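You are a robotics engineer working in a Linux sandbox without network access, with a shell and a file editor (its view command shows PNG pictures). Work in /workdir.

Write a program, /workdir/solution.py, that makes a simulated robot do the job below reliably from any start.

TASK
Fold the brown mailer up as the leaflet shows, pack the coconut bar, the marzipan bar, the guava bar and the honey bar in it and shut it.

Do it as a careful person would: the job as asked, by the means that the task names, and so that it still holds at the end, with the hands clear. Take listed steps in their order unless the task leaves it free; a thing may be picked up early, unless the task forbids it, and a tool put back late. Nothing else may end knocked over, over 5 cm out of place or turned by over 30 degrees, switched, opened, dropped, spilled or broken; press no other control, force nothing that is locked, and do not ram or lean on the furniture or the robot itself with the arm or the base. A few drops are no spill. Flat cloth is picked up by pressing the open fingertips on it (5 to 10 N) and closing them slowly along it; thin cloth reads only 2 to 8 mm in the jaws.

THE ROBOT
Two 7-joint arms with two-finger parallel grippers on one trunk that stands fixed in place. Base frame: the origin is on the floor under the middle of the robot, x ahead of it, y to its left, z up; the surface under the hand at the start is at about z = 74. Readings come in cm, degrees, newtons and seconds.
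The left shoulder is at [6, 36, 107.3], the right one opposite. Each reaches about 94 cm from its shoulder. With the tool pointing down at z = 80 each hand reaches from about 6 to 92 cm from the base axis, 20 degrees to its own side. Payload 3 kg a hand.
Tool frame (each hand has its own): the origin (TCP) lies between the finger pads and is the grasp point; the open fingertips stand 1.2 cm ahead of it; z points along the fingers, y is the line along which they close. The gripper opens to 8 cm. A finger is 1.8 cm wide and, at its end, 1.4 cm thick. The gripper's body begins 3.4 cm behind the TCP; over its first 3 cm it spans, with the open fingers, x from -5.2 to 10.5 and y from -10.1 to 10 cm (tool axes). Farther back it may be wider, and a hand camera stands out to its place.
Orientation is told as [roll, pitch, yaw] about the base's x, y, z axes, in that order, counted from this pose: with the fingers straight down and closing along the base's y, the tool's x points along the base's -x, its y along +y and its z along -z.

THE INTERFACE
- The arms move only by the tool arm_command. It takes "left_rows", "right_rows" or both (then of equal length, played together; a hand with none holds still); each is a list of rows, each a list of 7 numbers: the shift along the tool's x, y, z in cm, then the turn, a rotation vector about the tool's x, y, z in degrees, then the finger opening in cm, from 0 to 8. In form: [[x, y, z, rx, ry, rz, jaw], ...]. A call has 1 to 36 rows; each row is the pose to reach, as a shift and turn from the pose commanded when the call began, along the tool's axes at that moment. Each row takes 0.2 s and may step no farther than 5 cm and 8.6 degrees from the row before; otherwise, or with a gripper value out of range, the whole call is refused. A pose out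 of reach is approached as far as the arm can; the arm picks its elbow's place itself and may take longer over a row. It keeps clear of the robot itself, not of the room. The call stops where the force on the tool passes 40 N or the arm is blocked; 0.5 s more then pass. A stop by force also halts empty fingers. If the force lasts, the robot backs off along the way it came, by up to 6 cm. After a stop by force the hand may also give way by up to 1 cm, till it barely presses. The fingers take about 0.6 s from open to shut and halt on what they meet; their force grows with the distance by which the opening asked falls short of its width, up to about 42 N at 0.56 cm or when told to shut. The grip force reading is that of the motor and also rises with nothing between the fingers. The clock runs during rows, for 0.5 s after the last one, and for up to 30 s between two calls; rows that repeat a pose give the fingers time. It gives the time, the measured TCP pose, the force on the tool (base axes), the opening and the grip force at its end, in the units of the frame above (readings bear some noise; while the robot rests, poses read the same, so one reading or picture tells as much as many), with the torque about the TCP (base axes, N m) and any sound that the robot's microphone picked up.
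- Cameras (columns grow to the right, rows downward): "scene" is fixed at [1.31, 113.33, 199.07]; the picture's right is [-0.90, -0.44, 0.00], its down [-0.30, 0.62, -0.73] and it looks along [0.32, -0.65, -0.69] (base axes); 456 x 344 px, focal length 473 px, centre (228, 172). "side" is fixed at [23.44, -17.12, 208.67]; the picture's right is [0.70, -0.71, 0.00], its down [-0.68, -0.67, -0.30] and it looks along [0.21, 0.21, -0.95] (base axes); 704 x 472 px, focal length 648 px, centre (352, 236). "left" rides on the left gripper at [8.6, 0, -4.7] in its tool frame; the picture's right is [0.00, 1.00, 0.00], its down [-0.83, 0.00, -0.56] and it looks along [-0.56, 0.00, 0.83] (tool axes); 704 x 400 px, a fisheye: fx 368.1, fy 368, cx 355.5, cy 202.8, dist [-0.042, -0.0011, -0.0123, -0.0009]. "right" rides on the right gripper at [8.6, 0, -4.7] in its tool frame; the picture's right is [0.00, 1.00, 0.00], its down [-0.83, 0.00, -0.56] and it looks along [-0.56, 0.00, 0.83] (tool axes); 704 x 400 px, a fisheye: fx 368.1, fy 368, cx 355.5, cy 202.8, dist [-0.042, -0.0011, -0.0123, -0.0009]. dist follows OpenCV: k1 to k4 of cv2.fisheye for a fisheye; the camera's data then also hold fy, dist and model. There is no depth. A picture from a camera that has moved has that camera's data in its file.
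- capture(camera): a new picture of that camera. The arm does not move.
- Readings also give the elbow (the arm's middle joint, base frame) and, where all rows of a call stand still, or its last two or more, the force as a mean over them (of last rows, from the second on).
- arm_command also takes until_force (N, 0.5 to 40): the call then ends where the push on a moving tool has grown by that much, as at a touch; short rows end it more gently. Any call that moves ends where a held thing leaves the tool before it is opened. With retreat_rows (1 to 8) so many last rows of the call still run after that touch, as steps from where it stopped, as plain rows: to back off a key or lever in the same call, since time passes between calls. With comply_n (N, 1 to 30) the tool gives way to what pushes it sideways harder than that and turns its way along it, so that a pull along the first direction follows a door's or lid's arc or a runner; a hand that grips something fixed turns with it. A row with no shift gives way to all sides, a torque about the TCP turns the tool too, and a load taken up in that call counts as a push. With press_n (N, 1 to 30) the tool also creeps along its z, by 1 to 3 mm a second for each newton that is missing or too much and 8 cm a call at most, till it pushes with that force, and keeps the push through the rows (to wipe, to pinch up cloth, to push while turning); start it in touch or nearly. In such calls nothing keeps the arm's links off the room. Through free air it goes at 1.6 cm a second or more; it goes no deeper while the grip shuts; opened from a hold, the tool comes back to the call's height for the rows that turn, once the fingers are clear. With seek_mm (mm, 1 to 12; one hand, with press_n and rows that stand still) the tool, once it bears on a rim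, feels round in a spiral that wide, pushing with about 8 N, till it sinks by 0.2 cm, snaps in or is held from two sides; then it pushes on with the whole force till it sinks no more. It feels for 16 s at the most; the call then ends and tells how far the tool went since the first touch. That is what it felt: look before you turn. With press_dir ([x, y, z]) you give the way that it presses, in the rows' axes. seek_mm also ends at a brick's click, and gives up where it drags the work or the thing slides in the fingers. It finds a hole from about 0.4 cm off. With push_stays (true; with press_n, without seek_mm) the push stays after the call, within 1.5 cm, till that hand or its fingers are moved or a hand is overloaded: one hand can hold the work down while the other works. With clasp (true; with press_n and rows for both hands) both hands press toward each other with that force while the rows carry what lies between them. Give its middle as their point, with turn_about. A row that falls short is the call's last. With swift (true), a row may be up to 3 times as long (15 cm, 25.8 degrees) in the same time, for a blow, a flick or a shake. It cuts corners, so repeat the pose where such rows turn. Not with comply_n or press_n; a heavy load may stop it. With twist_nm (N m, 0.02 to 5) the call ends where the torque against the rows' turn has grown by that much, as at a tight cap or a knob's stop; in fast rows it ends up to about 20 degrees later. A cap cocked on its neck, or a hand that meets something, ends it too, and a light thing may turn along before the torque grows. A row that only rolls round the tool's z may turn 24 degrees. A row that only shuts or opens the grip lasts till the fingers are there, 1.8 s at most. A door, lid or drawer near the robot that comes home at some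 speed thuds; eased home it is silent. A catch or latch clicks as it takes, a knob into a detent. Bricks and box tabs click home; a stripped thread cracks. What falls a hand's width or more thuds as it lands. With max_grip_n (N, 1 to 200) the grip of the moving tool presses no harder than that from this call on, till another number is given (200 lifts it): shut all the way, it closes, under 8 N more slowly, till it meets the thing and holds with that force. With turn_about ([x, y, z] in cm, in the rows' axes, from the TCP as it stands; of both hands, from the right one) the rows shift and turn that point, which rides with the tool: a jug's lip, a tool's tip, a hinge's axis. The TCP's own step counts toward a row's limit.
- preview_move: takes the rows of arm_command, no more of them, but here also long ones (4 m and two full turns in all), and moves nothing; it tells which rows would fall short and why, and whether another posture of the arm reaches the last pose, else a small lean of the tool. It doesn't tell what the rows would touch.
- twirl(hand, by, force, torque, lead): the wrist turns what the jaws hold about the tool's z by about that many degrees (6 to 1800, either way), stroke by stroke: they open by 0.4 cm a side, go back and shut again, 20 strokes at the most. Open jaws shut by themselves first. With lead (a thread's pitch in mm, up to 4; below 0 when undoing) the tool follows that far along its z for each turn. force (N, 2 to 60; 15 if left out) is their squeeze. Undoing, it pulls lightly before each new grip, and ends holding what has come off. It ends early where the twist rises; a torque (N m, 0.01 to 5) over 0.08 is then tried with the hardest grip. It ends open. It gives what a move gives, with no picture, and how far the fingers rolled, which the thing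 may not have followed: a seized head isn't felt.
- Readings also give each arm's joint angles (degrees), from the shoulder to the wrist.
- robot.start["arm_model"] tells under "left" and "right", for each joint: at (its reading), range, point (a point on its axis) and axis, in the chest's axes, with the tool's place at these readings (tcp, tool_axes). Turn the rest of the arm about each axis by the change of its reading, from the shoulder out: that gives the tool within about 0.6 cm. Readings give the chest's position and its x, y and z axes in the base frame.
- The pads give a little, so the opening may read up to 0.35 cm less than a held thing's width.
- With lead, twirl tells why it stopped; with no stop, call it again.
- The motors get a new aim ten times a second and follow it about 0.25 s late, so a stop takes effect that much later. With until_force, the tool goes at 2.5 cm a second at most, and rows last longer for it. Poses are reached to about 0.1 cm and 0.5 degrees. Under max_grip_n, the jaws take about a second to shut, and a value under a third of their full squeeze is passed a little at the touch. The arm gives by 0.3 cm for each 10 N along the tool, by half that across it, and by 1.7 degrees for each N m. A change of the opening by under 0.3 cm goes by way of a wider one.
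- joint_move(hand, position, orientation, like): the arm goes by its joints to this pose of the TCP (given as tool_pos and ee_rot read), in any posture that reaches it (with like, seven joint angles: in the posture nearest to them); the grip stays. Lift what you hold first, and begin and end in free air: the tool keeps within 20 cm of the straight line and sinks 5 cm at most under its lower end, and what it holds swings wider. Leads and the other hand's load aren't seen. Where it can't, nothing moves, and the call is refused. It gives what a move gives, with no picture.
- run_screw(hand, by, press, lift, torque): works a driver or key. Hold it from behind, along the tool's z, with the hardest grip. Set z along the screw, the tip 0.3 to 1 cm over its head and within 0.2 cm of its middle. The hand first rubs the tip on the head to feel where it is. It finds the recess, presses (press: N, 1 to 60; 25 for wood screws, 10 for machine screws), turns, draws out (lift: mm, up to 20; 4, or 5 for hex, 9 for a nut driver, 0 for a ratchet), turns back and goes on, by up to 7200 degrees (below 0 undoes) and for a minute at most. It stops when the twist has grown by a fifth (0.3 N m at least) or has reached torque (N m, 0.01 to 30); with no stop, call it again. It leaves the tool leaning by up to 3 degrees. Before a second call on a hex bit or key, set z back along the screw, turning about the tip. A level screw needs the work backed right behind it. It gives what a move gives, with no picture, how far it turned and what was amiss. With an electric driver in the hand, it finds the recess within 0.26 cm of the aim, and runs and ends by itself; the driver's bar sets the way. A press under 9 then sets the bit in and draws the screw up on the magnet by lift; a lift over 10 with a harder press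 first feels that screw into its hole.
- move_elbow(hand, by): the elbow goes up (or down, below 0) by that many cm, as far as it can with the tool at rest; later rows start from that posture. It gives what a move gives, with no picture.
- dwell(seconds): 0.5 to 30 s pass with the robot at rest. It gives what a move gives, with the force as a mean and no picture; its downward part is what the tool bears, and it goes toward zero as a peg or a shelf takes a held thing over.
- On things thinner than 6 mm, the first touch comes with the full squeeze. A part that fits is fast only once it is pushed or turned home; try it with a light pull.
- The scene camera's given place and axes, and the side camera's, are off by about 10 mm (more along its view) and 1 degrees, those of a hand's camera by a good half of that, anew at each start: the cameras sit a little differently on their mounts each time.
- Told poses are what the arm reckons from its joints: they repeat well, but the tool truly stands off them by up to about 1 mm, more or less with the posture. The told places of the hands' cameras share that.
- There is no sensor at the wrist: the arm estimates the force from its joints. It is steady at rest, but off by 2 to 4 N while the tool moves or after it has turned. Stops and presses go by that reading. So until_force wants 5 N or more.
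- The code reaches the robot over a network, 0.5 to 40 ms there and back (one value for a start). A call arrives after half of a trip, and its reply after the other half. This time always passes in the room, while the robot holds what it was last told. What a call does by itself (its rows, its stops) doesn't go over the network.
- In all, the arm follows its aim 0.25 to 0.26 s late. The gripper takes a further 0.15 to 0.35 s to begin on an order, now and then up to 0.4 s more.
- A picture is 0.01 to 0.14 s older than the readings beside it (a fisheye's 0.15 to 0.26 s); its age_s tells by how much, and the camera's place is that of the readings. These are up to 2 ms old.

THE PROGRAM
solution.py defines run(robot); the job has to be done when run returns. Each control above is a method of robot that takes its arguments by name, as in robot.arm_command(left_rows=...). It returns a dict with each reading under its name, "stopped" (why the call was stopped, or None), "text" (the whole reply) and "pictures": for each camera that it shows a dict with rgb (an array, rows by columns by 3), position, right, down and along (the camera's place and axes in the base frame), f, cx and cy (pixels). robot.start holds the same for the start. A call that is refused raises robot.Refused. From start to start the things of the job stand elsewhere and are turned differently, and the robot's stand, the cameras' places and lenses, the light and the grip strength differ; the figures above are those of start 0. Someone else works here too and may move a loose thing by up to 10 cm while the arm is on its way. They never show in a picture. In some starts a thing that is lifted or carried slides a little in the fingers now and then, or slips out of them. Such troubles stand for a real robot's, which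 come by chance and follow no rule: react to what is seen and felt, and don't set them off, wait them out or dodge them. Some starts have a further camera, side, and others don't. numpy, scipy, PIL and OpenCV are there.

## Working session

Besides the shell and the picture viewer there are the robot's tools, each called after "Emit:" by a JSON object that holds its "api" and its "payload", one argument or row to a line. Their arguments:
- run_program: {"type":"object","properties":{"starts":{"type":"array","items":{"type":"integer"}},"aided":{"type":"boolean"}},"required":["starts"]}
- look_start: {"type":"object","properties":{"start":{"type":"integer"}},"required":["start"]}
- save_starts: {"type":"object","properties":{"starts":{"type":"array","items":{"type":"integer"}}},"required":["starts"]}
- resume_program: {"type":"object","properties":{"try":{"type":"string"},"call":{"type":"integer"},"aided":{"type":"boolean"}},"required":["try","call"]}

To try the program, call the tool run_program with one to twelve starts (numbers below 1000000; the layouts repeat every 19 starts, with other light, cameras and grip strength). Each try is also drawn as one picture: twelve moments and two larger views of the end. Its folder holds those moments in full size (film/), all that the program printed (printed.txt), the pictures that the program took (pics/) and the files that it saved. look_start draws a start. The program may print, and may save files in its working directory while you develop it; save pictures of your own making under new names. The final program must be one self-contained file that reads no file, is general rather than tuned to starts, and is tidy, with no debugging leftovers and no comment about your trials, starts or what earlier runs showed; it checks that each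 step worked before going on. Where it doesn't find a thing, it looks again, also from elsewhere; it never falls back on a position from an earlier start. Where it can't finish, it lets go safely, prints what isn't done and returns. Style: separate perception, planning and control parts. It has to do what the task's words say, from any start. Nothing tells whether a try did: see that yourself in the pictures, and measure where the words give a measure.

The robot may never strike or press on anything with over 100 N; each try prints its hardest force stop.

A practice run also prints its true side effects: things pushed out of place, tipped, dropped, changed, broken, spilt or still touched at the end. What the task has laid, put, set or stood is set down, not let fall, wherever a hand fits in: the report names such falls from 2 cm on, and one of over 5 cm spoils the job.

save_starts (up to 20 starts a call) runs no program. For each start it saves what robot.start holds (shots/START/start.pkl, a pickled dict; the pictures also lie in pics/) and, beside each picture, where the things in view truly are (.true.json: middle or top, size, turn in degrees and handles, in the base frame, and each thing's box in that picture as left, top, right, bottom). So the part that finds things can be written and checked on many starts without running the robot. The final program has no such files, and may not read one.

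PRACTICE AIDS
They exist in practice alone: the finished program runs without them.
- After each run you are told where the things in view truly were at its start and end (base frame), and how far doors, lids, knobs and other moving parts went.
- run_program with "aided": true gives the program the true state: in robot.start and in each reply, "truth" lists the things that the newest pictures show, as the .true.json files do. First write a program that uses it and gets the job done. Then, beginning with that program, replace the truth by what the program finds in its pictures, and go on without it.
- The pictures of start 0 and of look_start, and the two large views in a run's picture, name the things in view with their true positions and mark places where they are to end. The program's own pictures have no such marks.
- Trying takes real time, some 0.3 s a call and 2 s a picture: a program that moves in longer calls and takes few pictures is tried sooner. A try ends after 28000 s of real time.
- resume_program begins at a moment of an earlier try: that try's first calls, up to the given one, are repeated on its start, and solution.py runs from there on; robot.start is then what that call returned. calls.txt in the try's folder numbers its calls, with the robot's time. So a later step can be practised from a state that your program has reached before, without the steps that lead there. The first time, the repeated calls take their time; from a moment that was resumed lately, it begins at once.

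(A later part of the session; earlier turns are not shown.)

```bash
cd /workdir && ls && wc -l src/* && cat dev/build.py && cat dev/s.sh
```

```text
dev
pics
runs
shots
solution.py
src
src_065
start0
v
  188 src/a_geometry.py
  305 src/b_perception.py
  672 src/c_planning.py
  137 src/d_control.py
   79 src/dbg.py
  356 src/e_job.py
 1737 total
# usage: build.py [final] [last=N] [strict=1] [lenient=1] [state=path]
import sys,pickle
o=dict(a.split('=') for a in sys.argv[1:] if '=' in a)
s=''.join(open(f'/workdir/src/{f}.py').read() for f in('a_geometry','b_perception','c_planning','d_control','e_job'))
if 'final' not in sys.argv:
    st=open(o['state'],'rb').read() if 'state' in o else None
    if st: print('resume at step, call',pickle.loads(st)[:2])
    s+=open('/workdir/src/dbg.py').read()+f"\nLAST={o.get('last',99)}\nSTRICT={o.get('strict',0)}\nLENIENT={o.get('lenient',0)}\nSTATE={st!r}\n"
open('/workdir/solution.py','w').write(s); compile(s,'s','exec')
python3 /workdir/dev/sum.py $1 | grep -v "changed by as much\|:bars" | sed -E 's/ out of reach, approached as far as the arm can: row [0-9]+//; s/ \(the readings.*//; s/ [rl](fe|be|o|t|i)=(8[5-9]|9[0-4])//g' | cut -c1-135 | awk '{k=$0; gsub(/[0-9.,-]+/,"",k); if(/^####/){delete s} if(s[k]++<2) print}'
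```

```bash
cd /workdir && python3 dev/build.py final && cat src/a_geometry.py src/b_perception.py
```

```text
"""Fold the brown mailer, pack the four bars in it and shut it.

The parts, in order: geometry (frames and the mailer's shape), perception (what the
hand cameras show), planning (hand paths, as plain data), control (playing paths on
the robot) and the job (steps, their checks and retries).

Lengths are in cm, angles in degrees. A frame lies on the table; the mailer's has its
origin in the middle of the base, x to the right, y toward the lid and z up.
"""
import itertools
import re
from collections import namedtuple
from functools import partial

import cv2
import numpy as np
from scipy import ndimage
from scipy.optimize import least_squares
from scipy.spatial.transform import Rotation

LEFT, RIGHT = -1, 1
SIDES = (LEFT, RIGHT)
HAND = {LEFT: "left", RIGHT: "right"}

TABLE_Z = 74.0
STAND_X = 17.0          # the robot's stand, level with the table, ends here
FACING = -90.0          # yaw of a frame whose y points away from the robot
TIP = 1.2               # the fingertips stand this far ahead of the TCP
FINGER = 1.4            # a fingertip's thickness
HALF_FINGER = 0.9       # half its width
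HALF_CARD = 0.15        # half the card's thickness
BASE_X, BASE_Y = 9.85, 5.15
WALL = 4.88             # from a wall's foot to its top crease
LID = 9.72
BAR = (6.0, 3.2, 1.7)


class Trouble(Exception):
    """A step did not work out."""


# ----------------------------------------------------------------------------
# Geometry
# ----------------------------------------------------------------------------

Pose = namedtuple("Pose", "pos rot jaw")


def vec(*values):
    return np.array(values, float)


def unit(angle):
    return vec(np.cos(np.radians(angle)), np.sin(np.radians(angle)))


def turn(*rotvec):
    return Rotation.from_rotvec(rotvec, degrees=True).as_matrix()


def wrap(angle, period=360.0):
    return (angle + period / 2) % period - period / 2


def outward(side):
    """Heading that puts a hand's camera on that hand's own side."""
    return 90.0 * side - 90.0


class Frame:
    """A place and a yaw on the table."""

    def __init__(self, x, y, yaw):
        self.xy = vec(x, y)
        self.yaw = float(yaw)
        self.origin = vec(x, y, TABLE_Z)
        self.axes = turn(0, 0, yaw)

    def world(self, points):
        return np.asarray(points, float) @ self.axes.T + self.origin

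    def local(self, points):
        return (np.asarray(points, float) - self.origin) @ self.axes

    def moved(self, x, y, yaw=0.0):
        return Frame(*self.world((x, y, 0))[:2], self.yaw + yaw)

    def offset(self, other):
        """The x, y and yaw by which this frame is moved onto the other."""
        return (*self.local(other.origin)[:2], other.yaw - self.yaw)

    def near(self, other, distance, angle):
        return (np.linalg.norm(self.xy - other.xy) < distance
                and abs(wrap(self.yaw - other.yaw)) < angle)

    def hand(self, point, heading, lean=(0, 0), using=(0, 0), jaw=None):
        """The hand pose that has the fingertip spot `using` (tool x, y) at `point`.

        `heading` is the direction from the fingers to the camera, and `lean` tips the
        wrist toward this frame's x and y. A jaw of None stays as it is.
        """
        rot = self.axes @ turn(-lean[1], lean[0], 0) @ turn(0, 0, heading) @ np.diag([1.0, -1, -1])
        return Pose(self.world(point) - rot @ vec(*using, TIP), rot, jaw)

    def corner(self, point, heading, lean):
        """The pose of a shut hand that has the lowest corner of its fingertips at `point`."""
        downhill = -np.sign(self.hand(point, heading, lean).rot[2, :2])
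        return self.hand(point, heading, lean, downhill * (HALF_FINGER, FINGER), 0)


Panel = namedtuple("Panel", "name parent hinge axis corners")


def cutting_pattern():
    """The flat mailer's panels, parents first; a positive fold turns a panel inward."""
    def both(half):
        return half + [(-x, y) for x, y in reversed(half)]

    def strip(x0, y0, x1, y1):
        return [(x0, -y0), (x1, -y1), (x1, y1), (x0, y0)]

    ear = [(9.5, 5.4), (14.2, 5.4), (14.2, 8.3), (11.7, 9.68), (9.5, 9.78)]
    wing = [(8.7, 10.33), (10, 10.78), (11.2, 12.1), (12.6, 14.5), (12.65, 17.8), (8.7, 19.15)]
    tuck = [(8.2, 19.75), (8.2, 22.05), (7.93, 23.05), (7.2, 23.78), (6.2, 24.05)]
    panels = [
        Panel("base", None, (0, 0), (1, 0), both([(BASE_X, -BASE_Y), (BASE_X, BASE_Y)])),
        Panel("front", "base", (0, -BASE_Y), (-1, 0), both([(9.5, -10), (9.5, -BASE_Y)])),
        Panel("back", "base", (0, BASE_Y), (1, 0), both([(9.5, BASE_Y), (9.5, 10.03)])),
        Panel("lid", "back", (0, 10.03), (1, 0), both([(8.7, 10.03), (8.7, 19.75)])),
        Panel("tuck", "lid", (0, 19.75), (1, 0), both(tuck)),
    ]
    for side in SIDES:
        for name, parent, corners in (
                ("front ear", "front", [(x, -y) for x, y in reversed(ear)]),
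                ("back ear", "back", ear),
                ("wing", "lid", wing),
                ("outer", "base", strip(BASE_X, 5.3, 14.7, 5.3)),
                ("top", ("outer", side), strip(14.7, 5.3, 15.4, 4.85)),
                ("inner", ("top", side), strip(15.4, 4.85, 20.1, 4.6))):
            mirrored = [(side * x, y) for x, y in corners][::side]
            panels.append(Panel((name, side), parent, (side * corners[0][0], 0), (0, -side), mirrored))
    return panels


def rim_samples(corners, spacing=1.0):
    """Points along a counter-clockwise outline, and the outline's direction at each."""
    points, directions = [], []
    for start, end in zip(np.array(corners, float), np.roll(corners, -1, axis=0)):
        length = np.linalg.norm(end - start)
        count = int(np.ceil(length / spacing))
        for share in np.r_[0, np.arange(0.5, count) / count]:
            points.append([*(start + share * (end - start)), HALF_CARD])
            directions.append([*(end - start) / length, 0])
    return np.array(points), np.array(directions)


PANELS = cutting_pattern()
RIMS = [rim_samples(panel.corners) for panel in PANELS]
RIM_ENDS = np.cumsum([len(points) for points, _ in RIMS])[:-1]


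class Mailer:
    """Where the mailer lies and how far each of its creases is folded."""

    def __init__(self, frame, folds=()):
        self.frame = frame
        self.folds = {panel.name: 0.0 for panel in PANELS}
        self.folds.update(folds)

    def placed(self, frame):
        return Mailer(frame, self.folds)

    def folded(self, folds):
        return Mailer(self.frame, {**self.folds, **folds})

    def rims(self):
        """Points on all panel rims, the rims' directions and the panels' normals."""
        placing = {None: (self.frame.axes, self.frame.origin)}
        parts = []
        for panel, (points, directions) in zip(PANELS, RIMS):
            axes, origin = placing[panel.parent]
            fold = turn(*vec(*panel.axis, 0) * self.folds[panel.name])
            hinge = vec(*panel.hinge, HALF_CARD)
            axes, origin = axes @ fold, origin + axes @ (hinge - fold @ hinge)
            placing[panel.name] = axes, origin
            parts.append((points @ axes.T + origin, directions @ axes.T,
                          np.tile(axes[:, 2], (len(points), 1))))
        return [np.concatenate(column) for column in zip(*parts)]


# ----------------------------------------------------------------------------
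# Perception
# ----------------------------------------------------------------------------

# Tints are (log red/green, log green/blue), counted from the grey of the table.
CARD_TINT = vec(0.22, 0.32)
BAR_TINTS = {"coconut": vec(0.55, -0.18), "marzipan": vec(-0.3, 0.45),
             "guava": vec(0.9, 0.25), "honey": vec(0.24, 1.0)}
BAR_HUES = {"coconut": -27, "marzipan": 135, "guava": 11, "honey": 82}
MOUNT_SPREAD = vec(0.5, 0.5, 1.0, 0.6, 0.6, 0.6)
# Blocks round a hand's fingers, body, camera and wrist: their spans along the tool's axes.
HAND_BLOCKS = (((-1.2, 1.2), (-2.8, 2.8), (-3.4, TIP)), ((-3, 3), (-10.4, 10.4), (-11, -3.2)),
               ((-5.4, 10.8), (-3, 3), (-11, -3.2)), ((-5.5, 5.5), (-5.5, 5.5), (-28, -10)))


def grid(xs, ys, z=TABLE_Z):
    return np.stack(np.meshgrid(xs, ys, [z], indexing="ij"), axis=-1)[:, :, 0]


class Camera:
    """What is learnt about a hand camera: its mounting error and how it sees the table."""

    def __init__(self):
        self.mount = np.zeros(6)
        self.grey = None


class View:
    """One picture from a hand camera, sorted by colour, without its own fingers and the other hand."""

    def __init__(self, picture, camera, jaw, other_hand):
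        self.picture, self.camera = picture, camera
        level = np.log(cv2.GaussianBlur(np.asarray(picture["rgb"], np.float32), (0, 0), 0.8) + 2)
        self.lit = level.max(axis=2) > np.median(level) - 1.0
        height, width = self.lit.shape
        row, column = np.mgrid[:height, :width]
        off = np.abs(column - picture["cx"])
        fingers = (row > 0.78 * height) & (off > 0.025 * (jaw - 2) * width)
        self.usable = ~fingers & ~self._covered_by(other_hand) & (np.hypot(off, row - picture["cy"]) < 0.5 * width)
        chroma = level[..., :2] - level[..., 1:]
        if camera.grey is None:
            camera.grey = self._table_chroma(chroma)
        self.tint = chroma - camera.grey
        self.brown = np.clip(self.tint.sum(axis=2) / CARD_TINT.sum(), -0.1, 1.1)
        self.smooth = cv2.GaussianBlur(self.tint, (0, 0), 1.2)
        self.card = np.linalg.norm(self.smooth - CARD_TINT, axis=2) < 0.13
        self.grey = np.linalg.norm(self.smooth, axis=2) < 0.1

    def _covered_by(self, hand):
        mask = np.zeros(self.lit.shape, np.uint8)
        for spans in HAND_BLOCKS:
            corners = hand.pos + vec(*itertools.product(*spans)) @ hand.rot.T
            cv2.fillConvexPoly(mask, cv2.convexHull(self.project(corners).astype(np.int32)), 1)
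        return mask > 0

    def _table_chroma(self, chroma):
        """The table is the least warm of the large things in front of the robot."""
        pixels = self.project(grid(np.arange(45, 63), np.arange(-45, 46)).reshape(-1, 3))
        seen = np.column_stack([self.sample(chroma[..., i], pixels) for i in range(2)])
        seen = seen[np.isfinite(seen[:, 0])]
        warmth = seen.sum(axis=1)
        return np.median(seen[warmth < np.percentile(warmth, 10) + 0.2], axis=0)

    def place(self):
        axes = np.column_stack([self.picture[key] for key in ("right", "down", "along")])
        mount = self.camera.mount
        return vec(*self.picture["position"]) + axes @ mount[:3], axes @ turn(*mount[3:])

    def _bend(self, angle):
        return angle * np.polyval([*self.picture["dist"][::-1], 1], angle ** 2)

    def project(self, points):
        origin, axes = self.place()
        x, y, z = np.moveaxis((points - origin) @ axes, -1, 0)
        radius = np.hypot(x, y) + 1e-9
        angle = np.minimum(np.arctan2(radius, z), 1.3)
        scale = self._bend(angle) / radius
        return np.stack([self.picture["cx"] + self.picture["f"] * x * scale,
                         self.picture["cy"] + self.picture["fy"] * y * scale], axis=-1)

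    def cast(self, pixels, z):
        """Where the pixels' rays meet the level `z`."""
        origin, axes = self.place()
        flat = (pixels - vec(self.picture["cx"], self.picture["cy"])) / (self.picture["f"], self.picture["fy"])
        radius = np.linalg.norm(flat, axis=1, keepdims=True) + 1e-9
        angles = np.linspace(0, 1.3, 200)
        angle = np.interp(radius, self._bend(angles), angles)
        rays = np.hstack([flat / radius * np.sin(angle), np.cos(angle)]) @ axes.T
        return origin[:2] + rays[:, :2] * (z - origin[2]) / np.minimum(rays[:, 2:], -0.05)

    def wrapper(self, name, shaded):
        """The pixels of this bar's colour, with adjoining ones of its hue that a sheen has paled."""
        tints = vec(BAR_TINTS[name], *BAR_TINTS.values(), 1.1 * CARD_TINT)
        squares = (tints ** 2).sum(axis=1)
        nearness = self.tint @ tints.T - squares / 2
        full = (nearness[..., 0] >= nearness.max(axis=2)) & (nearness[..., 0] > 0)
        depth = self.smooth @ tints.T / np.sqrt(squares)
        pale = ndimage.binary_opening((depth[..., 0] >= depth.max(axis=2)) & (depth[..., 0] > 0.13), iterations=3)
        pixels = ndimage.binary_propagation(full, mask=full | pale)
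        return ndimage.binary_opening(pixels & self.lit) if shaded else pixels

    def sample(self, image, pixels, unseen=np.nan, order=1):
        where = [pixels[..., 1], pixels[..., 0]]
        values = ndimage.map_coordinates(image.astype(np.float32), where, order=order)
        return np.where(ndimage.map_coordinates(self.usable, where, order=0), values, unseen)

    def silhouette(self, mailer):
        mask = np.zeros(self.lit.shape, np.uint8)
        for outline in np.split(self.project(mailer.rims()[0]), RIM_ENDS):
            cv2.fillPoly(mask, [outline.round().astype(np.int32)], 1)
        return mask


def search_mailer(views, mailer, reach, swing):
    """The rough pose, within `reach` and `swing` of the given one, that lies best on card."""
    points = mailer.frame.local(mailer.rims()[0][::8])
    shifts = grid(*[np.arange(-r, r + 1, 2.0) for r in reach], 0).reshape(-1, 3)
    nearness = [np.exp(-ndimage.distance_transform_edt(~ndimage.binary_opening(view.card, iterations=3)) / 8)
                for view in views]
    best = (-1, None)
    for yaw in mailer.frame.yaw + np.arange(-swing, swing + 1, 7.5):
        world = Frame(*mailer.frame.xy, yaw).world(points) + shifts[:, None]
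        scores = sum(view.sample(near, view.project(world), 0.5, 0).mean(axis=1)
                     for view, near in zip(views, nearness))
        if scores.max() > best[0]:
            best = scores.max(), Frame(*mailer.frame.xy + shifts[scores.argmax(), :2], yaw)
    return mailer.placed(best[1])


Edges = namedtuple("Edges", "index face normal pixel expected")


def find_edges(view, mailer, reach):
    """For rim points on the mailer's silhouette, where the card ends in the picture."""
    points, directions, faces = mailer.rims()
    pixels = view.project(points)
    along = view.project(points + 0.1 * directions) - pixels
    normal = along[:, ::-1] * (1, -1) / (np.linalg.norm(along, axis=1, keepdims=True) + 1e-9)
    beyond = view.project(points + 0.1 * np.cross(directions, faces)) - pixels
    normal *= np.sign((beyond * normal).sum(axis=1, keepdims=True))
    across = view.project(points + HALF_CARD * faces) - pixels
    face = np.sign((across * normal).sum(axis=1, keepdims=True))
    pixels = pixels + face * across

    def profile(image, offsets, starts=0):
        return view.sample(image, pixels[:, None] + (starts + offsets)[..., None] * normal[:, None])

    cover = profile(view.silhouette(mailer), vec(-8, -5, 2, 5, 8))
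    on_outline = (np.abs(cover - (1, 1, 0, 0, 0)) < 0.5).all(axis=1)
    offsets = np.arange(-reach, reach + 1.0)
    inside = sum(profile(view.brown, offsets - gap) for gap in (2, 4, 6)) / 3
    outside = sum(profile(view.brown, offsets + gap) for gap in (2, 4, 6)) / 3
    drop = np.where((inside > 0.7) & (inside - outside > 0.4), inside - outside, 0)
    rough = offsets[(drop * (1 - 0.2 * np.abs(offsets) / reach)).argmax(axis=1)][:, None]
    close = profile(view.brown, np.arange(-5.5, 6), rough)
    high, low = close[:, :2].mean(axis=1), close[:, -2:].mean(axis=1)
    exact = rough[:, 0] - 4 + (close[:, 2:-2].sum(axis=1) - 8 * low) / np.maximum(high - low, 0.1)
    index = np.flatnonzero(on_outline & (drop.max(axis=1) > 0) & (high - low > 0.4) & np.isfinite(exact))
    found = pixels + exact[:, None] * normal
    return Edges(index, face[index], normal[index], found[index], on_outline.sum())


def fit_mailer(views, guess, loose=(), calibrate=False):
    """Fit the mailer's outline to the views; returns it and the share of outline matched.

    `loose` gives the creases to fit too, each with how uncertain it is. With `calibrate`
    the cameras' mounting errors are fitted as well, and kept.
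    """
    loose = dict(loose)
    cameras = list(dict.fromkeys(view.camera for view in views)) if calibrate else []
    spread = np.concatenate([[5, 5, 20], list(loose.values()), *[MOUNT_SPREAD] * len(cameras)])

    def build(values):
        for camera, mount in zip(cameras, values[3 + len(loose):].reshape(-1, 6)):
            camera.mount = mount
        folds = {name: guess.folds[name] + change for name, change in zip(loose, values[3:])}
        return guess.folded(folds).placed(guess.frame.moved(*values[:3]))

    def misses(values):
        points, _, faces = build(values).rims()
        return np.concatenate([
            ((view.project(points[e.index] + HALF_CARD * e.face * faces[e.index]) - e.pixel)
             * e.normal).sum(axis=1) for view, e in zip(views, edges)])

    def residuals(values):
        miss = misses(values) / tolerance
        return np.r_[tolerance * np.sign(miss) * np.sqrt(np.log1p(miss ** 2)), 2 * values / spread]

    values = np.zeros(len(spread))
    for reach, tolerance in ((24, 6.0), (14, 3.0), (8, 1.5), (5, 1.0)):
        edges = [find_edges(view, build(values), reach) for view in views]
        values = least_squares(residuals, values, x_scale=spread, max_nfev=8).x
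    matched = (np.abs(misses(values)) < 3).sum()
    return build(values), matched / max(sum(e.expected for e in edges), 40)


def search_fold(views, mailer, name):
    """The mailer with this crease at the angle whose silhouette covers card rather than table."""
    angles = vec(mailer.folds[name], *range(0, 111, 5))
    scores = -5 * np.abs(angles - angles[0])
    for view in views:
        masks = np.array([view.silhouette(mailer.folded({name: angle})) > 0 for angle in angles])
        telling = view.usable & ~ndimage.binary_dilation(masks.all(axis=0), iterations=6)
        scores += [int(view.card[mask].sum()) - int(view.grey[mask].sum()) for mask in masks & telling]
    return mailer.folded({name: angles[scores.argmax()]})


def track_mailer(views, mailer, changed):
    """Fit the mailer near where it was, or else further off; the `changed` creases are sought first."""
    best = (mailer, 0)
    for lost in (False, True):
        guess = search_mailer(views, mailer, (12, 12), 60) if lost else mailer
        for name in changed:
            guess = search_fold(views, guess, name)
        loose = {name: 6 if name in changed else 2.5 for name in guess.folds}
        best = max(best, fit_mailer(views, guess, loose), key=lambda fit: fit[1])
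        if best[1] > 0.7:
            break
    return best


def find_table(views):
    """The frame on the table's front edge, straight ahead of the robot."""
    xs, ys = np.arange(17, 60, 0.25), np.arange(-40, 41, 1.0)
    best = (-1, None)
    for angle in np.arange(-8, 8.1, 0.5):
        points = Frame(0, 0, angle).world(grid(xs, ys, 0))
        step = 0
        for view in views:
            grey = np.cumsum(view.sample(view.grey - 0.5, view.project(points), 0), axis=0)
            step += np.maximum(grey[18:] - grey[6:-12] - 2 * (grey[6:-12] - grey[:-18]) - 6, 0).sum(axis=1)
        if step.max() > best[0]:
            best = step.max(), Frame(0, 0, angle).moved(xs[6 + step.argmax()], 0, FACING)
    return best[1] if best[0] > 100 else None


Bar = namedtuple("Bar", "frame size misfit")
BEARINGS = unit(np.arange(0, 360, 10))


def fit_block(outline, eye, shaded):
    """The bar whose silhouette, cast from `eye` on the level of a bar's top, is `outline`.

    It may lie flat or on its side; of one in the shade of the box only the top shows.
    """
    def misses(values, size, levels):
        corners = Frame(*values[:3]).world(list(itertools.product(*np.outer(size[:2], (-0.5, 0.5)), levels)))
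        cast = eye[:2] + (corners - eye)[:, :2] * (TABLE_Z + BAR[2] - eye[2]) / (corners - eye)[:, 2:]
        return np.r_[(cast @ BEARINGS).max(axis=0) + values[3] - (outline @ BEARINGS).max(axis=0), 3 * values[3]]

    flat, on_side = vec(*BAR), vec(BAR[0], BAR[2], BAR[1])
    shapes = [(flat, (0, flat[2]), 1), (on_side, (0, on_side[2]), 1.5)]
    if shaded:
        shapes.append((flat, [flat[2] + 2 * HALF_CARD], 1))
    found = []
    for (size, levels, doubt), yaw in itertools.product(shapes, (0, 60, 120)):
        fit = least_squares(misses, [*outline.mean(axis=0), yaw, 0], args=(size, levels),
                            x_scale=[1, 1, 20, 1], max_nfev=12)
        found.append(Bar(Frame(*fit.x[:3]), size, doubt * np.sqrt(np.mean(fit.fun ** 2))))
    return min(found, key=lambda bar: bar.misfit)


def find_bars(view, name, shaded):
    """Bars fitted to each patch of the named bar's colour that the view shows in full."""
    labels, _ = ndimage.label(view.wrapper(name, shaded))
    cut_off = np.unique(labels[ndimage.binary_dilation(~view.usable, iterations=4, border_value=1)])
    areas = np.bincount(labels.ravel())
    blobs = [(view.cast(np.argwhere(labels == label)[:, ::-1], TABLE_Z + BAR[2]), label in cut_off)
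             for label in np.argsort(-areas[1:])[:8] + 1 if areas[label] > 40]
    found = []
    for seed, _ in blobs[:4]:
        parts = [blob for blob in blobs if np.linalg.norm(blob[0].mean(axis=0) - seed.mean(axis=0)) < 4]
        if not any(cut for _, cut in parts):
            outline = cv2.convexHull(np.concatenate([part for part, _ in parts]).astype(np.float32))
            found.append(fit_block(outline[:, 0].astype(float), view.place()[0], shaded))
    return found


def wrapper_contrast(view, bar):
    """The tint of a bar's top against its white label, if that is up; this cancels light thrown by card."""
    def colours(length, across):
        spots = grid(np.linspace(-length, length, 15), across, 1).reshape(-1, 3) * bar.size
        pixels = view.project(bar.frame.world(spots))
        layers = view.tint[..., 0], view.tint[..., 1], view.picture["rgb"][..., 1]
        return np.column_stack([view.sample(layer, pixels, 0, 0) for layer in layers])

    wrapper = np.median(colours(0.4, [-0.4, -0.36, 0.36, 0.4])[:, :2], axis=0)
    middle = colours(0.3, np.linspace(-0.22, 0.22, 7))
    label = np.median(middle[middle[:, 2] >= np.percentile(middle[:, 2], 65), :2], axis=0)
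    return wrapper - label if np.linalg.norm(wrapper - label) > 0.2 else wrapper


def find_bar(views, name, box=None):
    """The best sighting of a bar. With `box` it is sought in or next to that, where a rough outline will do."""
    found = []
    for view in views:
        for bar in find_bars(view, name, shaded=bool(box)):
            contrast = wrapper_contrast(view, bar)
            hue = max(BAR_HUES, key=lambda other: contrast @ unit(BAR_HUES[other]))
            near = not box or bar.frame.near(box, 20, 360)
            if hue == name and near and bar.misfit < (0.5 if box and np.linalg.norm(contrast) > 0.5 else 0.27):
                found.append(bar)
    return min(found, key=lambda bar: bar.misfit, default=None)
```

```bash
cd /workdir && sed -n 1,340p src/c_planning.py
```

```text
# ----------------------------------------------------------------------------
# Planning
# ----------------------------------------------------------------------------

PIVOT = 3.2             # the flat mailer turns in the least room about this y
TURNING_ROOM = 21.7     # the radius that it then sweeps
SLIDE_EXCESS = 1.12
PRESS_SPOTS = ((12.3, 0), (6, -1.5), (6, 1.5), (3.5, -7.6), (6.5, -7.6), (6.5, 7.6), (0, 15), (5, 13.5), (5, 16.5))
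FLAT_X, BOX_X = 41, 46  # the least distance from the robot for work on the flat mailer and on the box
WORK_ROOM = 29.0        # the hands need this much free table to either side
PINCH_X = 7.2           # where the front wall is held
OUTER_SLOT, INNER_SLOT, SLOT_Y = 5.4, 1.8, -0.9
BAR_GRIP_N, FULL_GRIP_N = 12, 200


class Move:
    """Waypoints for one hand or both, with the largest step (cm) and swing (degrees) per row.

    `wait` repeats the last row; `settle` marks an end in free air, where the measured pose
    becomes the new reference; `carry` ends the move if the load slips out. Further options
    go to the robot's arm command.
    """

    def __init__(self, paths, step=4.0, swing=7.3, wait=0, settle=False, carry=False, **options):
        self.paths = {side: [path] if isinstance(path, Pose) else list(path)
                      for side, path in paths.items()}
        self.step, self.swing, self.wait, self.settle, self.carry = step, swing, wait, settle, carry
        self.options = options


Hold = namedtuple("Hold", "take release")


def on_panel(hinge, angle, radius, off=HALF_CARD):
    """In a section across a crease: the point just behind a panel that stands at `angle`."""
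    return vec(*hinge) + radius * unit(angle) + off * unit(angle - 90)


def behind_flap(angle, radius, half_size):
    """The middle of a square fingertip that touches a flap from behind, from its hinge."""
    return on_panel((0, 0), angle, radius, HALF_CARD + np.abs(unit(angle - 90)) @ half_size)


def at_height(pose, z):
    return pose._replace(pos=vec(*pose.pos[:2], TABLE_Z + TIP + z))


def raised(pose):
    return at_height(pose, max(pose.pos[2] - TABLE_Z - TIP, 13))


def both_hands(pose_of, sides=SIDES, **options):
    return Move({side: pose_of(side) for side in sides}, **options)


# Looking ---------------------------------------------------------------------

def survey_moves(shift):
    """High views of the table: one wide across it and one from either side."""
    spot = Frame(50, 0, FACING).moved(*shift)
    return [both_hands(lambda side: spot.hand((22 * side, -2, 32), -90, (0, 22), jaw=8), settle=True),
            both_hands(lambda side: spot.hand((24 * side, 0, 34), outward(side), jaw=8), settle=True)]


def corner_views():
    """High views of the table's near and far corners."""
    return [both_hands(lambda side: Frame(x, 0, FACING).hand((36 * side, 0, 28), -90, (0, lean), jaw=8), settle=True)
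            for x, lean in ((44, 15), (56, 0))]


def view_from_above(box, sides):
    x, y = box.moved(0, BASE_Y).xy
    spot = Frame(np.clip(x, 36, 62), np.clip(y, -12, 12), FACING)
    return both_hands(lambda side: spot.hand((16 * side, 0, 22), outward(side), jaw=8), sides, settle=True)


def view_from_front(box, sides):
    def pose(side):
        heading = 35 * side - 90
        return box.hand((18 * side, -9, 21), 50 * side - 90, 14 * unit(heading), jaw=8)
    return both_hands(pose, sides, settle=True)


def view_into(box, side, pose):
    """Look straight down over a side wall, so that it hides nothing in the box or beside it."""
    return Move({side: [raised(pose), box.hand((9 * side, 0.5, 15), -90, jaw=8)]}, settle=True, wait=4,
                max_grip_n=FULL_GRIP_N)


def back_off(poses):
    """Open a little; hands that are down at the work slide out along their fingers, and go up and apart."""
    def path(side):
        pose = poses[side]
        out = pose.pos - 8 * pose.rot[:, 2]
        return [pose._replace(pos=pos, jaw=None) for pos in (out, out + (0, -6 * side, 6))]
    return [both_hands(lambda side: poses[side]._replace(jaw=min(poses[side].jaw + 2.5, 8)),
                       wait=3, max_grip_n=FULL_GRIP_N),
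            *[Move({side: path(side)}, step=1.5, settle=True)
              for side in sorted(SIDES, key=lambda side: -poses[side].pos[2]) if poses[side].pos[2] < TABLE_Z + 21]]


# Sliding the flat mailer -------------------------------------------------------

def edge_place(table):
    """Where the front wall sticks out over the table's edge, to be lifted from below."""
    return table.moved(np.clip(31 - table.xy[0], 0, 8), 7.8)


def work_place(table, mailer):
    """As near the table's edge as the arms can work, to keep clear of what stands at the back."""
    nearest = FLAT_X if mailer.folds["back"] < 45 else BOX_X
    return table.moved(0, max(nearest - table.xy[0], 9))


def is_at_edge(box, table):
    x, y, _ = edge_place(table).local(box.origin)
    return abs(x) < 2 and abs(y) < 0.7 and abs(wrap(box.yaw - table.yaw)) < 3.5


def slide_route(box, table):
    """The poses by which the flat mailer gets to the edge place; it turns where there is room."""
    goal = edge_place(table)
    if abs(wrap(goal.yaw - box.yaw)) < 22:
        return [goal]
    pivot = table.moved(0, max(15.5, STAND_X + TURNING_ROOM - table.xy[0])).xy
    start, end = (Frame(*pivot, yaw).moved(0, -PIVOT) for yaw in (box.yaw, goal.yaw))
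    return [end, goal] if box.near(start, 4, 1) else [start, end, goal]


def pivot_between(start, end, share):
    first, last = start.moved(0, PIVOT), end.moved(0, PIVOT)
    return Frame(*first.xy + share * (last.xy - first.xy), start.yaw + share * wrap(end.yaw - start.yaw))


def next_stop(box, table):
    """As far along the route as one stroke takes the mailer."""
    goal = slide_route(box, table)[0]
    strokes = max(1, np.linalg.norm(goal.xy - box.xy) / 11, abs(wrap(goal.yaw - box.yaw)) / 50)
    return pivot_between(box, goal, 1 / strokes).moved(0, -PIVOT)


def slide_spots(course, table):
    """For each hand a spot to press on: clear of creases, on the table, and abreast of the other."""
    def awkwardness(pair):
        left, right = (np.array([table.local(frame.world((*spot, 0))) for frame in course]) for spot in pair)
        gap, nearest = right - left, min(left[:, 1].min(), right[:, 1].min())
        return (np.abs(gap[:, 0] - 23).max() + 0.5 * np.abs(gap[:, 1]).max() + 10 * max(4 - nearest, 0)
                + 0.4 * np.linalg.norm(np.mean(pair, axis=0) - (0, PIVOT)) + max(34 - table.xy[0] - nearest, 0))
    spots = [(side * x, y) for side in SIDES for x, y in PRESS_SPOTS]
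    return dict(zip(SIDES, min(itertools.permutations(spots, 2), key=awkwardness)))


def slide_stroke(box, table):
    """Both hands press a fingertip's corner on the flat mailer and slide it; they go further, as card lags."""
    goal = next_stop(box, table)
    course = [pivot_between(box, goal, share).moved(0, -PIVOT) for share in np.linspace(0, SLIDE_EXCESS, 5)]
    spots = slide_spots(course, table)

    def over(frames, z, **options):
        return both_hands(lambda side: [Frame(*frame.moved(*spots[side]).xy, FACING).corner(
            (0, 0, z), 50 * side - 90, (24 * side, 0)) for frame in frames], **options)

    return [over(course[:1], 7, settle=True),
            over(course[:1], 1.5, settle=True),
            over(course[:1], -0.15, step=0.5, wait=1),
            over(course[1:], -0.15, step=0.5, until_force=20),
            over(course[-1:], 8)]


# Front and back wall -----------------------------------------------------------

def crease_front(box):
    """The right hand holds the base down; the left wedges the overhanging wall up."""
    def press(y, z):
        return box.corner((0, y, z), 100, 26 * unit(65))

    def wedge(y, z, lean=22):
        return box.hand((0, y, z), -90, (0, -lean), (-HALF_FINGER, 0), 4)

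    def lift(angle):
        preload, lean = np.interp(angle, [10, 35], [0.2, 0]), np.interp(angle, [50, 100], [22, 30])
        rim = on_panel((-BASE_Y, HALF_CARD), 180 - angle, 4.85 - preload, -HALF_CARD)
        return wedge(*rim + np.interp(angle, [0, 30, 100], [0.8, 1.4, 0.9]) * unit(lean - 90), lean)

    return [Move({LEFT: [box.hand((-22, -6, 12), -90), wedge(-11, 8)],
                  RIGHT: [box.hand((14, 4, 12), 90, (0, 22)), press(3, 8)]}, settle=True),
            Move({LEFT: wedge(-10.8, -0.7), RIGHT: press(0, 1.5)}, step=2, settle=True),
            Move({RIGHT: press(0, -0.7)}, step=0.5, wait=2),
            Move({LEFT: [lift(angle) for angle in (0, 5, 10, 15, *range(20, 101, 10))]}, step=0.5),
            Move({LEFT: [lift(80), lift(60), lift(45), wedge(-10, 3), wedge(-11, 8)]}, step=1.5),
            Move({RIGHT: press(3, 8)}),
            Move({LEFT: box.hand((-20, -6, 14), -90), RIGHT: box.hand((22, 4, 14), 0)}, settle=True)]


def wall_pinch(box, side, x, y=-BASE_Y, z=0.65, jaw=0, lean=5):
    return box.hand((x, y, z), outward(side), (lean * side, 0), jaw=jaw)


def carried(box, pose, shift, pitch=0):
    """`pose`, pitched about the front wall's crease and then shifted."""
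    crease, tilt = box.world((0, -BASE_Y, HALF_CARD)), turn(*box.axes[:, 0] * pitch)
    return Pose(crease + tilt @ (pose.pos - crease) + box.axes @ shift, tilt @ pose.rot, pose.jaw)


def deep_hold(mailer, side):
    """Pinch the front wall from above, right down to its foot, which sets it upright."""
    box = mailer.frame
    pinch = partial(wall_pinch, box, side, PINCH_X * side)
    y, jaw = (-BASE_Y, 3.5) if mailer.folds["front"] > 75 else (-7.3, 8)
    beside = box.hand((18 * side, -8, 12), outward(side), jaw=jaw)
    return Hold([Move({side: [beside, pinch(y, 7, jaw)]}, settle=True),
                 Move({side: pinch(y, jaw=jaw)}, step=1.5, wait=1),
                 Move({side: [pinch(y, jaw=3.5), pinch()]}, step=0.5, wait=5)],
                [Move({side: [pinch(jaw=gap) for gap in (1, 2, 3, 4, 8)]}, wait=3),
                 Move({side: [pinch(-7.3, 1, 8), pinch(-7.3, 7, 8)]}, step=2),
                 Move({side: beside._replace(jaw=8)}, settle=True)])


def crease_back(box):
    """With the back wall pressed down, swing the base up by the pinched front wall."""
    def press(z):
        return box.hand((6, 8.8, z), 60, 28 * unit(60), (HALF_FINGER, 0), 0)

    def swing(*angles):
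        pinch = wall_pinch(box, LEFT, -PINCH_X)
        return [carried(box, pinch, vec(0, *2 * BASE_Y * (unit(180 - angle) + (1, 0))), -0.22 * angle)
                for angle in angles]

    return [Move({RIGHT: [box.hand((16, 12, 12), 60, jaw=0), press(5), press(1.5)]}, settle=True),
            Move({RIGHT: press(-0.6)}, step=0.4, wait=1),
            Move({LEFT: swing(5, 10, 20, 30, 40, 50, 62)}, step=1),
            Move({LEFT: swing(50, 40, 30)}, step=2),
            Move({RIGHT: [press(2), box.hand((20, 14, 6), 60, 20 * unit(60)), box.hand((26, 4, 12), 0)]}),
            Move({LEFT: swing(20, 10, 3)}, step=2),
            Move({LEFT: swing(0)}, step=0.3)]


def raise_back(box):
    """Get a finger under the lifted lid and push it well past upright, so that it stays up."""
    def press(z):
        return box.hand((-18.3, 0, z), outward(LEFT), (-18, 0), (HALF_FINGER, 0), 5.5)

    def push(angle, out=0):
        spot = on_panel((BASE_Y, HALF_CARD - np.interp(angle, [60, 90], [2, 0])), angle, 16)
        return box.hand((6.8 + out, *spot), outward(RIGHT), (34, 0), (-HALF_FINGER, FINGER), 0)

    return [Move({LEFT: [press(9), press(2.5)], RIGHT: [box.hand((22, 14, 12), 0, jaw=0), push(17, 7)]},
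                 settle=True),
            Move({LEFT: press(-0.6)}, step=0.4, wait=1),
            Move({RIGHT: [push(angle) for angle in (17, *range(30, 131, 10), 138)]}, step=2),
            Move({RIGHT: [push(angle) for angle in (130, 115, 100, 85, 70, 60)] + [push(60, 9)]}, step=3),
            Move({LEFT: [press(6), box.hand((-22, -4, 14), outward(LEFT))],
                  RIGHT: [push(60, 14), box.hand((24, 0, 18), outward(RIGHT))]}, settle=True)]


def seat_pinch(box, side):
    """Lifting the mailer for a moment lets a wall that jams aslant slide flat between the pads."""
    pinch = wall_pinch(box, side, PINCH_X * side)
    return [Move({side: carried(box, pinch, vec(0, 0, 4.2), 16)}, step=0.8, wait=2),
            Move({side: pinch}, step=0.5, wait=1)]


def tow(box, goal, side, pose):
    """Take the mailer to `goal` with the hand that holds it, now at `pose`."""
    there = Pose(goal.world(box.local(pose.pos)), goal.axes @ box.axes.T @ pose.rot, 0)
    return Move({side: there}, step=1, swing=3, wait=1)


# Side walls ------------------------------------------------------------------

def fold_ears(box, side):
    """Sweep both ears of one side far inward, with one finger of the open hand."""
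    def front_ear(angle):
        x, y = behind_flap(angle, 3.2, (0.87, 0.7))
        return 9.5 + x, y - BASE_Y

    def back_ear(angle, radius, half_size):
        x, y = behind_flap(angle, radius, half_size)
        return 9.5 + x, 6.5 - y

    def from_side(x, y, z, lean):
        return box.hand((x * side, y, z), outward(side), (lean * side, 0), (0, -4.7 * side), 8)

    def from_front(x, y, z=2.8):
        lean = side * np.interp(x, [6, 10], [8, 0]), -np.interp(x, [7, 14], [30, 15])
        return box.hand((x * side, y, z), -90, lean, (0, 4.7 * side), 8)

    def front_sweep(angles, z=2.8):
        return [from_side(*front_ear(angle), z, 20) for angle in angles]

    def back_sweep(angles):
        return [from_front(*back_ear(angle, 3.2, (0.7, 0.8))) for angle in angles]

    return [
        Move({side: front_sweep([-25], 9.8) + front_sweep([-25])}, settle=True),
        Move({side: front_sweep(range(0, 166, 15))}, step=1, wait=1),
        Move({side: front_sweep((135, 105, 75)) + [
            from_side(13.5, -2.5, 6.5, 25), from_side(13.5, 8.8, 6.5, 33), from_side(13.3, 8.8, 3, 33)]}, step=2),
        Move({side: [from_side(*back_ear(angle, 3.4, (0.87, 0.7)), 3, 33) for angle in range(0, 76, 15)]},
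             step=1, wait=1),
        Move({side: [from_side(17, 4.5, 3.5, 30), from_side(20, 2, 8, 15), from_front(18, 3, 6),
                     from_front(15.5, 6)]}, step=2.5, settle=True),
        Move({side: back_sweep(range(45, 166, 15))}, step=1, wait=1),
        Move({side: back_sweep((135, 105, 75)) + [from_front(14, 2.5, 7), box.hand((22 * side, 0, 10), -90)]},
             step=2, settle=True)]


def raise_side(box, side):
    """The holding hand lifts the mailer and sets its side flap down on a finger, which folds it up."""
    pinch = wall_pinch(box, -side, -PINCH_X * side)

    def lifted(height, pitch=0):
        return carried(box, pinch, vec(0, 0, height), pitch)

    def finger(x, z, lean=35):
        return box.hand((x * side, 0, z), outward(side), (lean * side, 0), (-HALF_FINGER, 0), 0)

    def under(angle):
        lean = np.interp(angle, [30, 70], [35, 25])
        return finger(*on_panel((BASE_X, HALF_CARD), angle, 10.4) - 2 * unit(90 - lean), lean)

    return [Move({side: finger(24, 9, 20)}, settle=True),
            Move({-side: [lifted(0.5), lifted(8.5, 36)], side: [finger(24, 9, 20), finger(22.5, 4.2)]},
                 step=2, swing=6.4),
            Move({side: finger(18.9, 4.2)}, step=1.5),
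            Move({-side: lifted(0.6), side: under(33)}, step=1, swing=4.5),
            Move({-side: lifted(-0.2)}, step=0.25),
            Move({side: [under(angle) for angle in (42, 51, 60, 70)]}, step=1),
            Move({side: [under(55), under(42), finger(21, 7, 25), finger(22, 11, 5)]}, step=2.5, settle=True)]


def ear_hold(mailer, side):
    """Hold the front and back wall upright by pressing on both ear tips of one side.

    The fingers take the back ear down till they meet the front one, and draw both over the base.
    """
    box, start = mailer.frame, min(mailer.folds["back"], 86)
```

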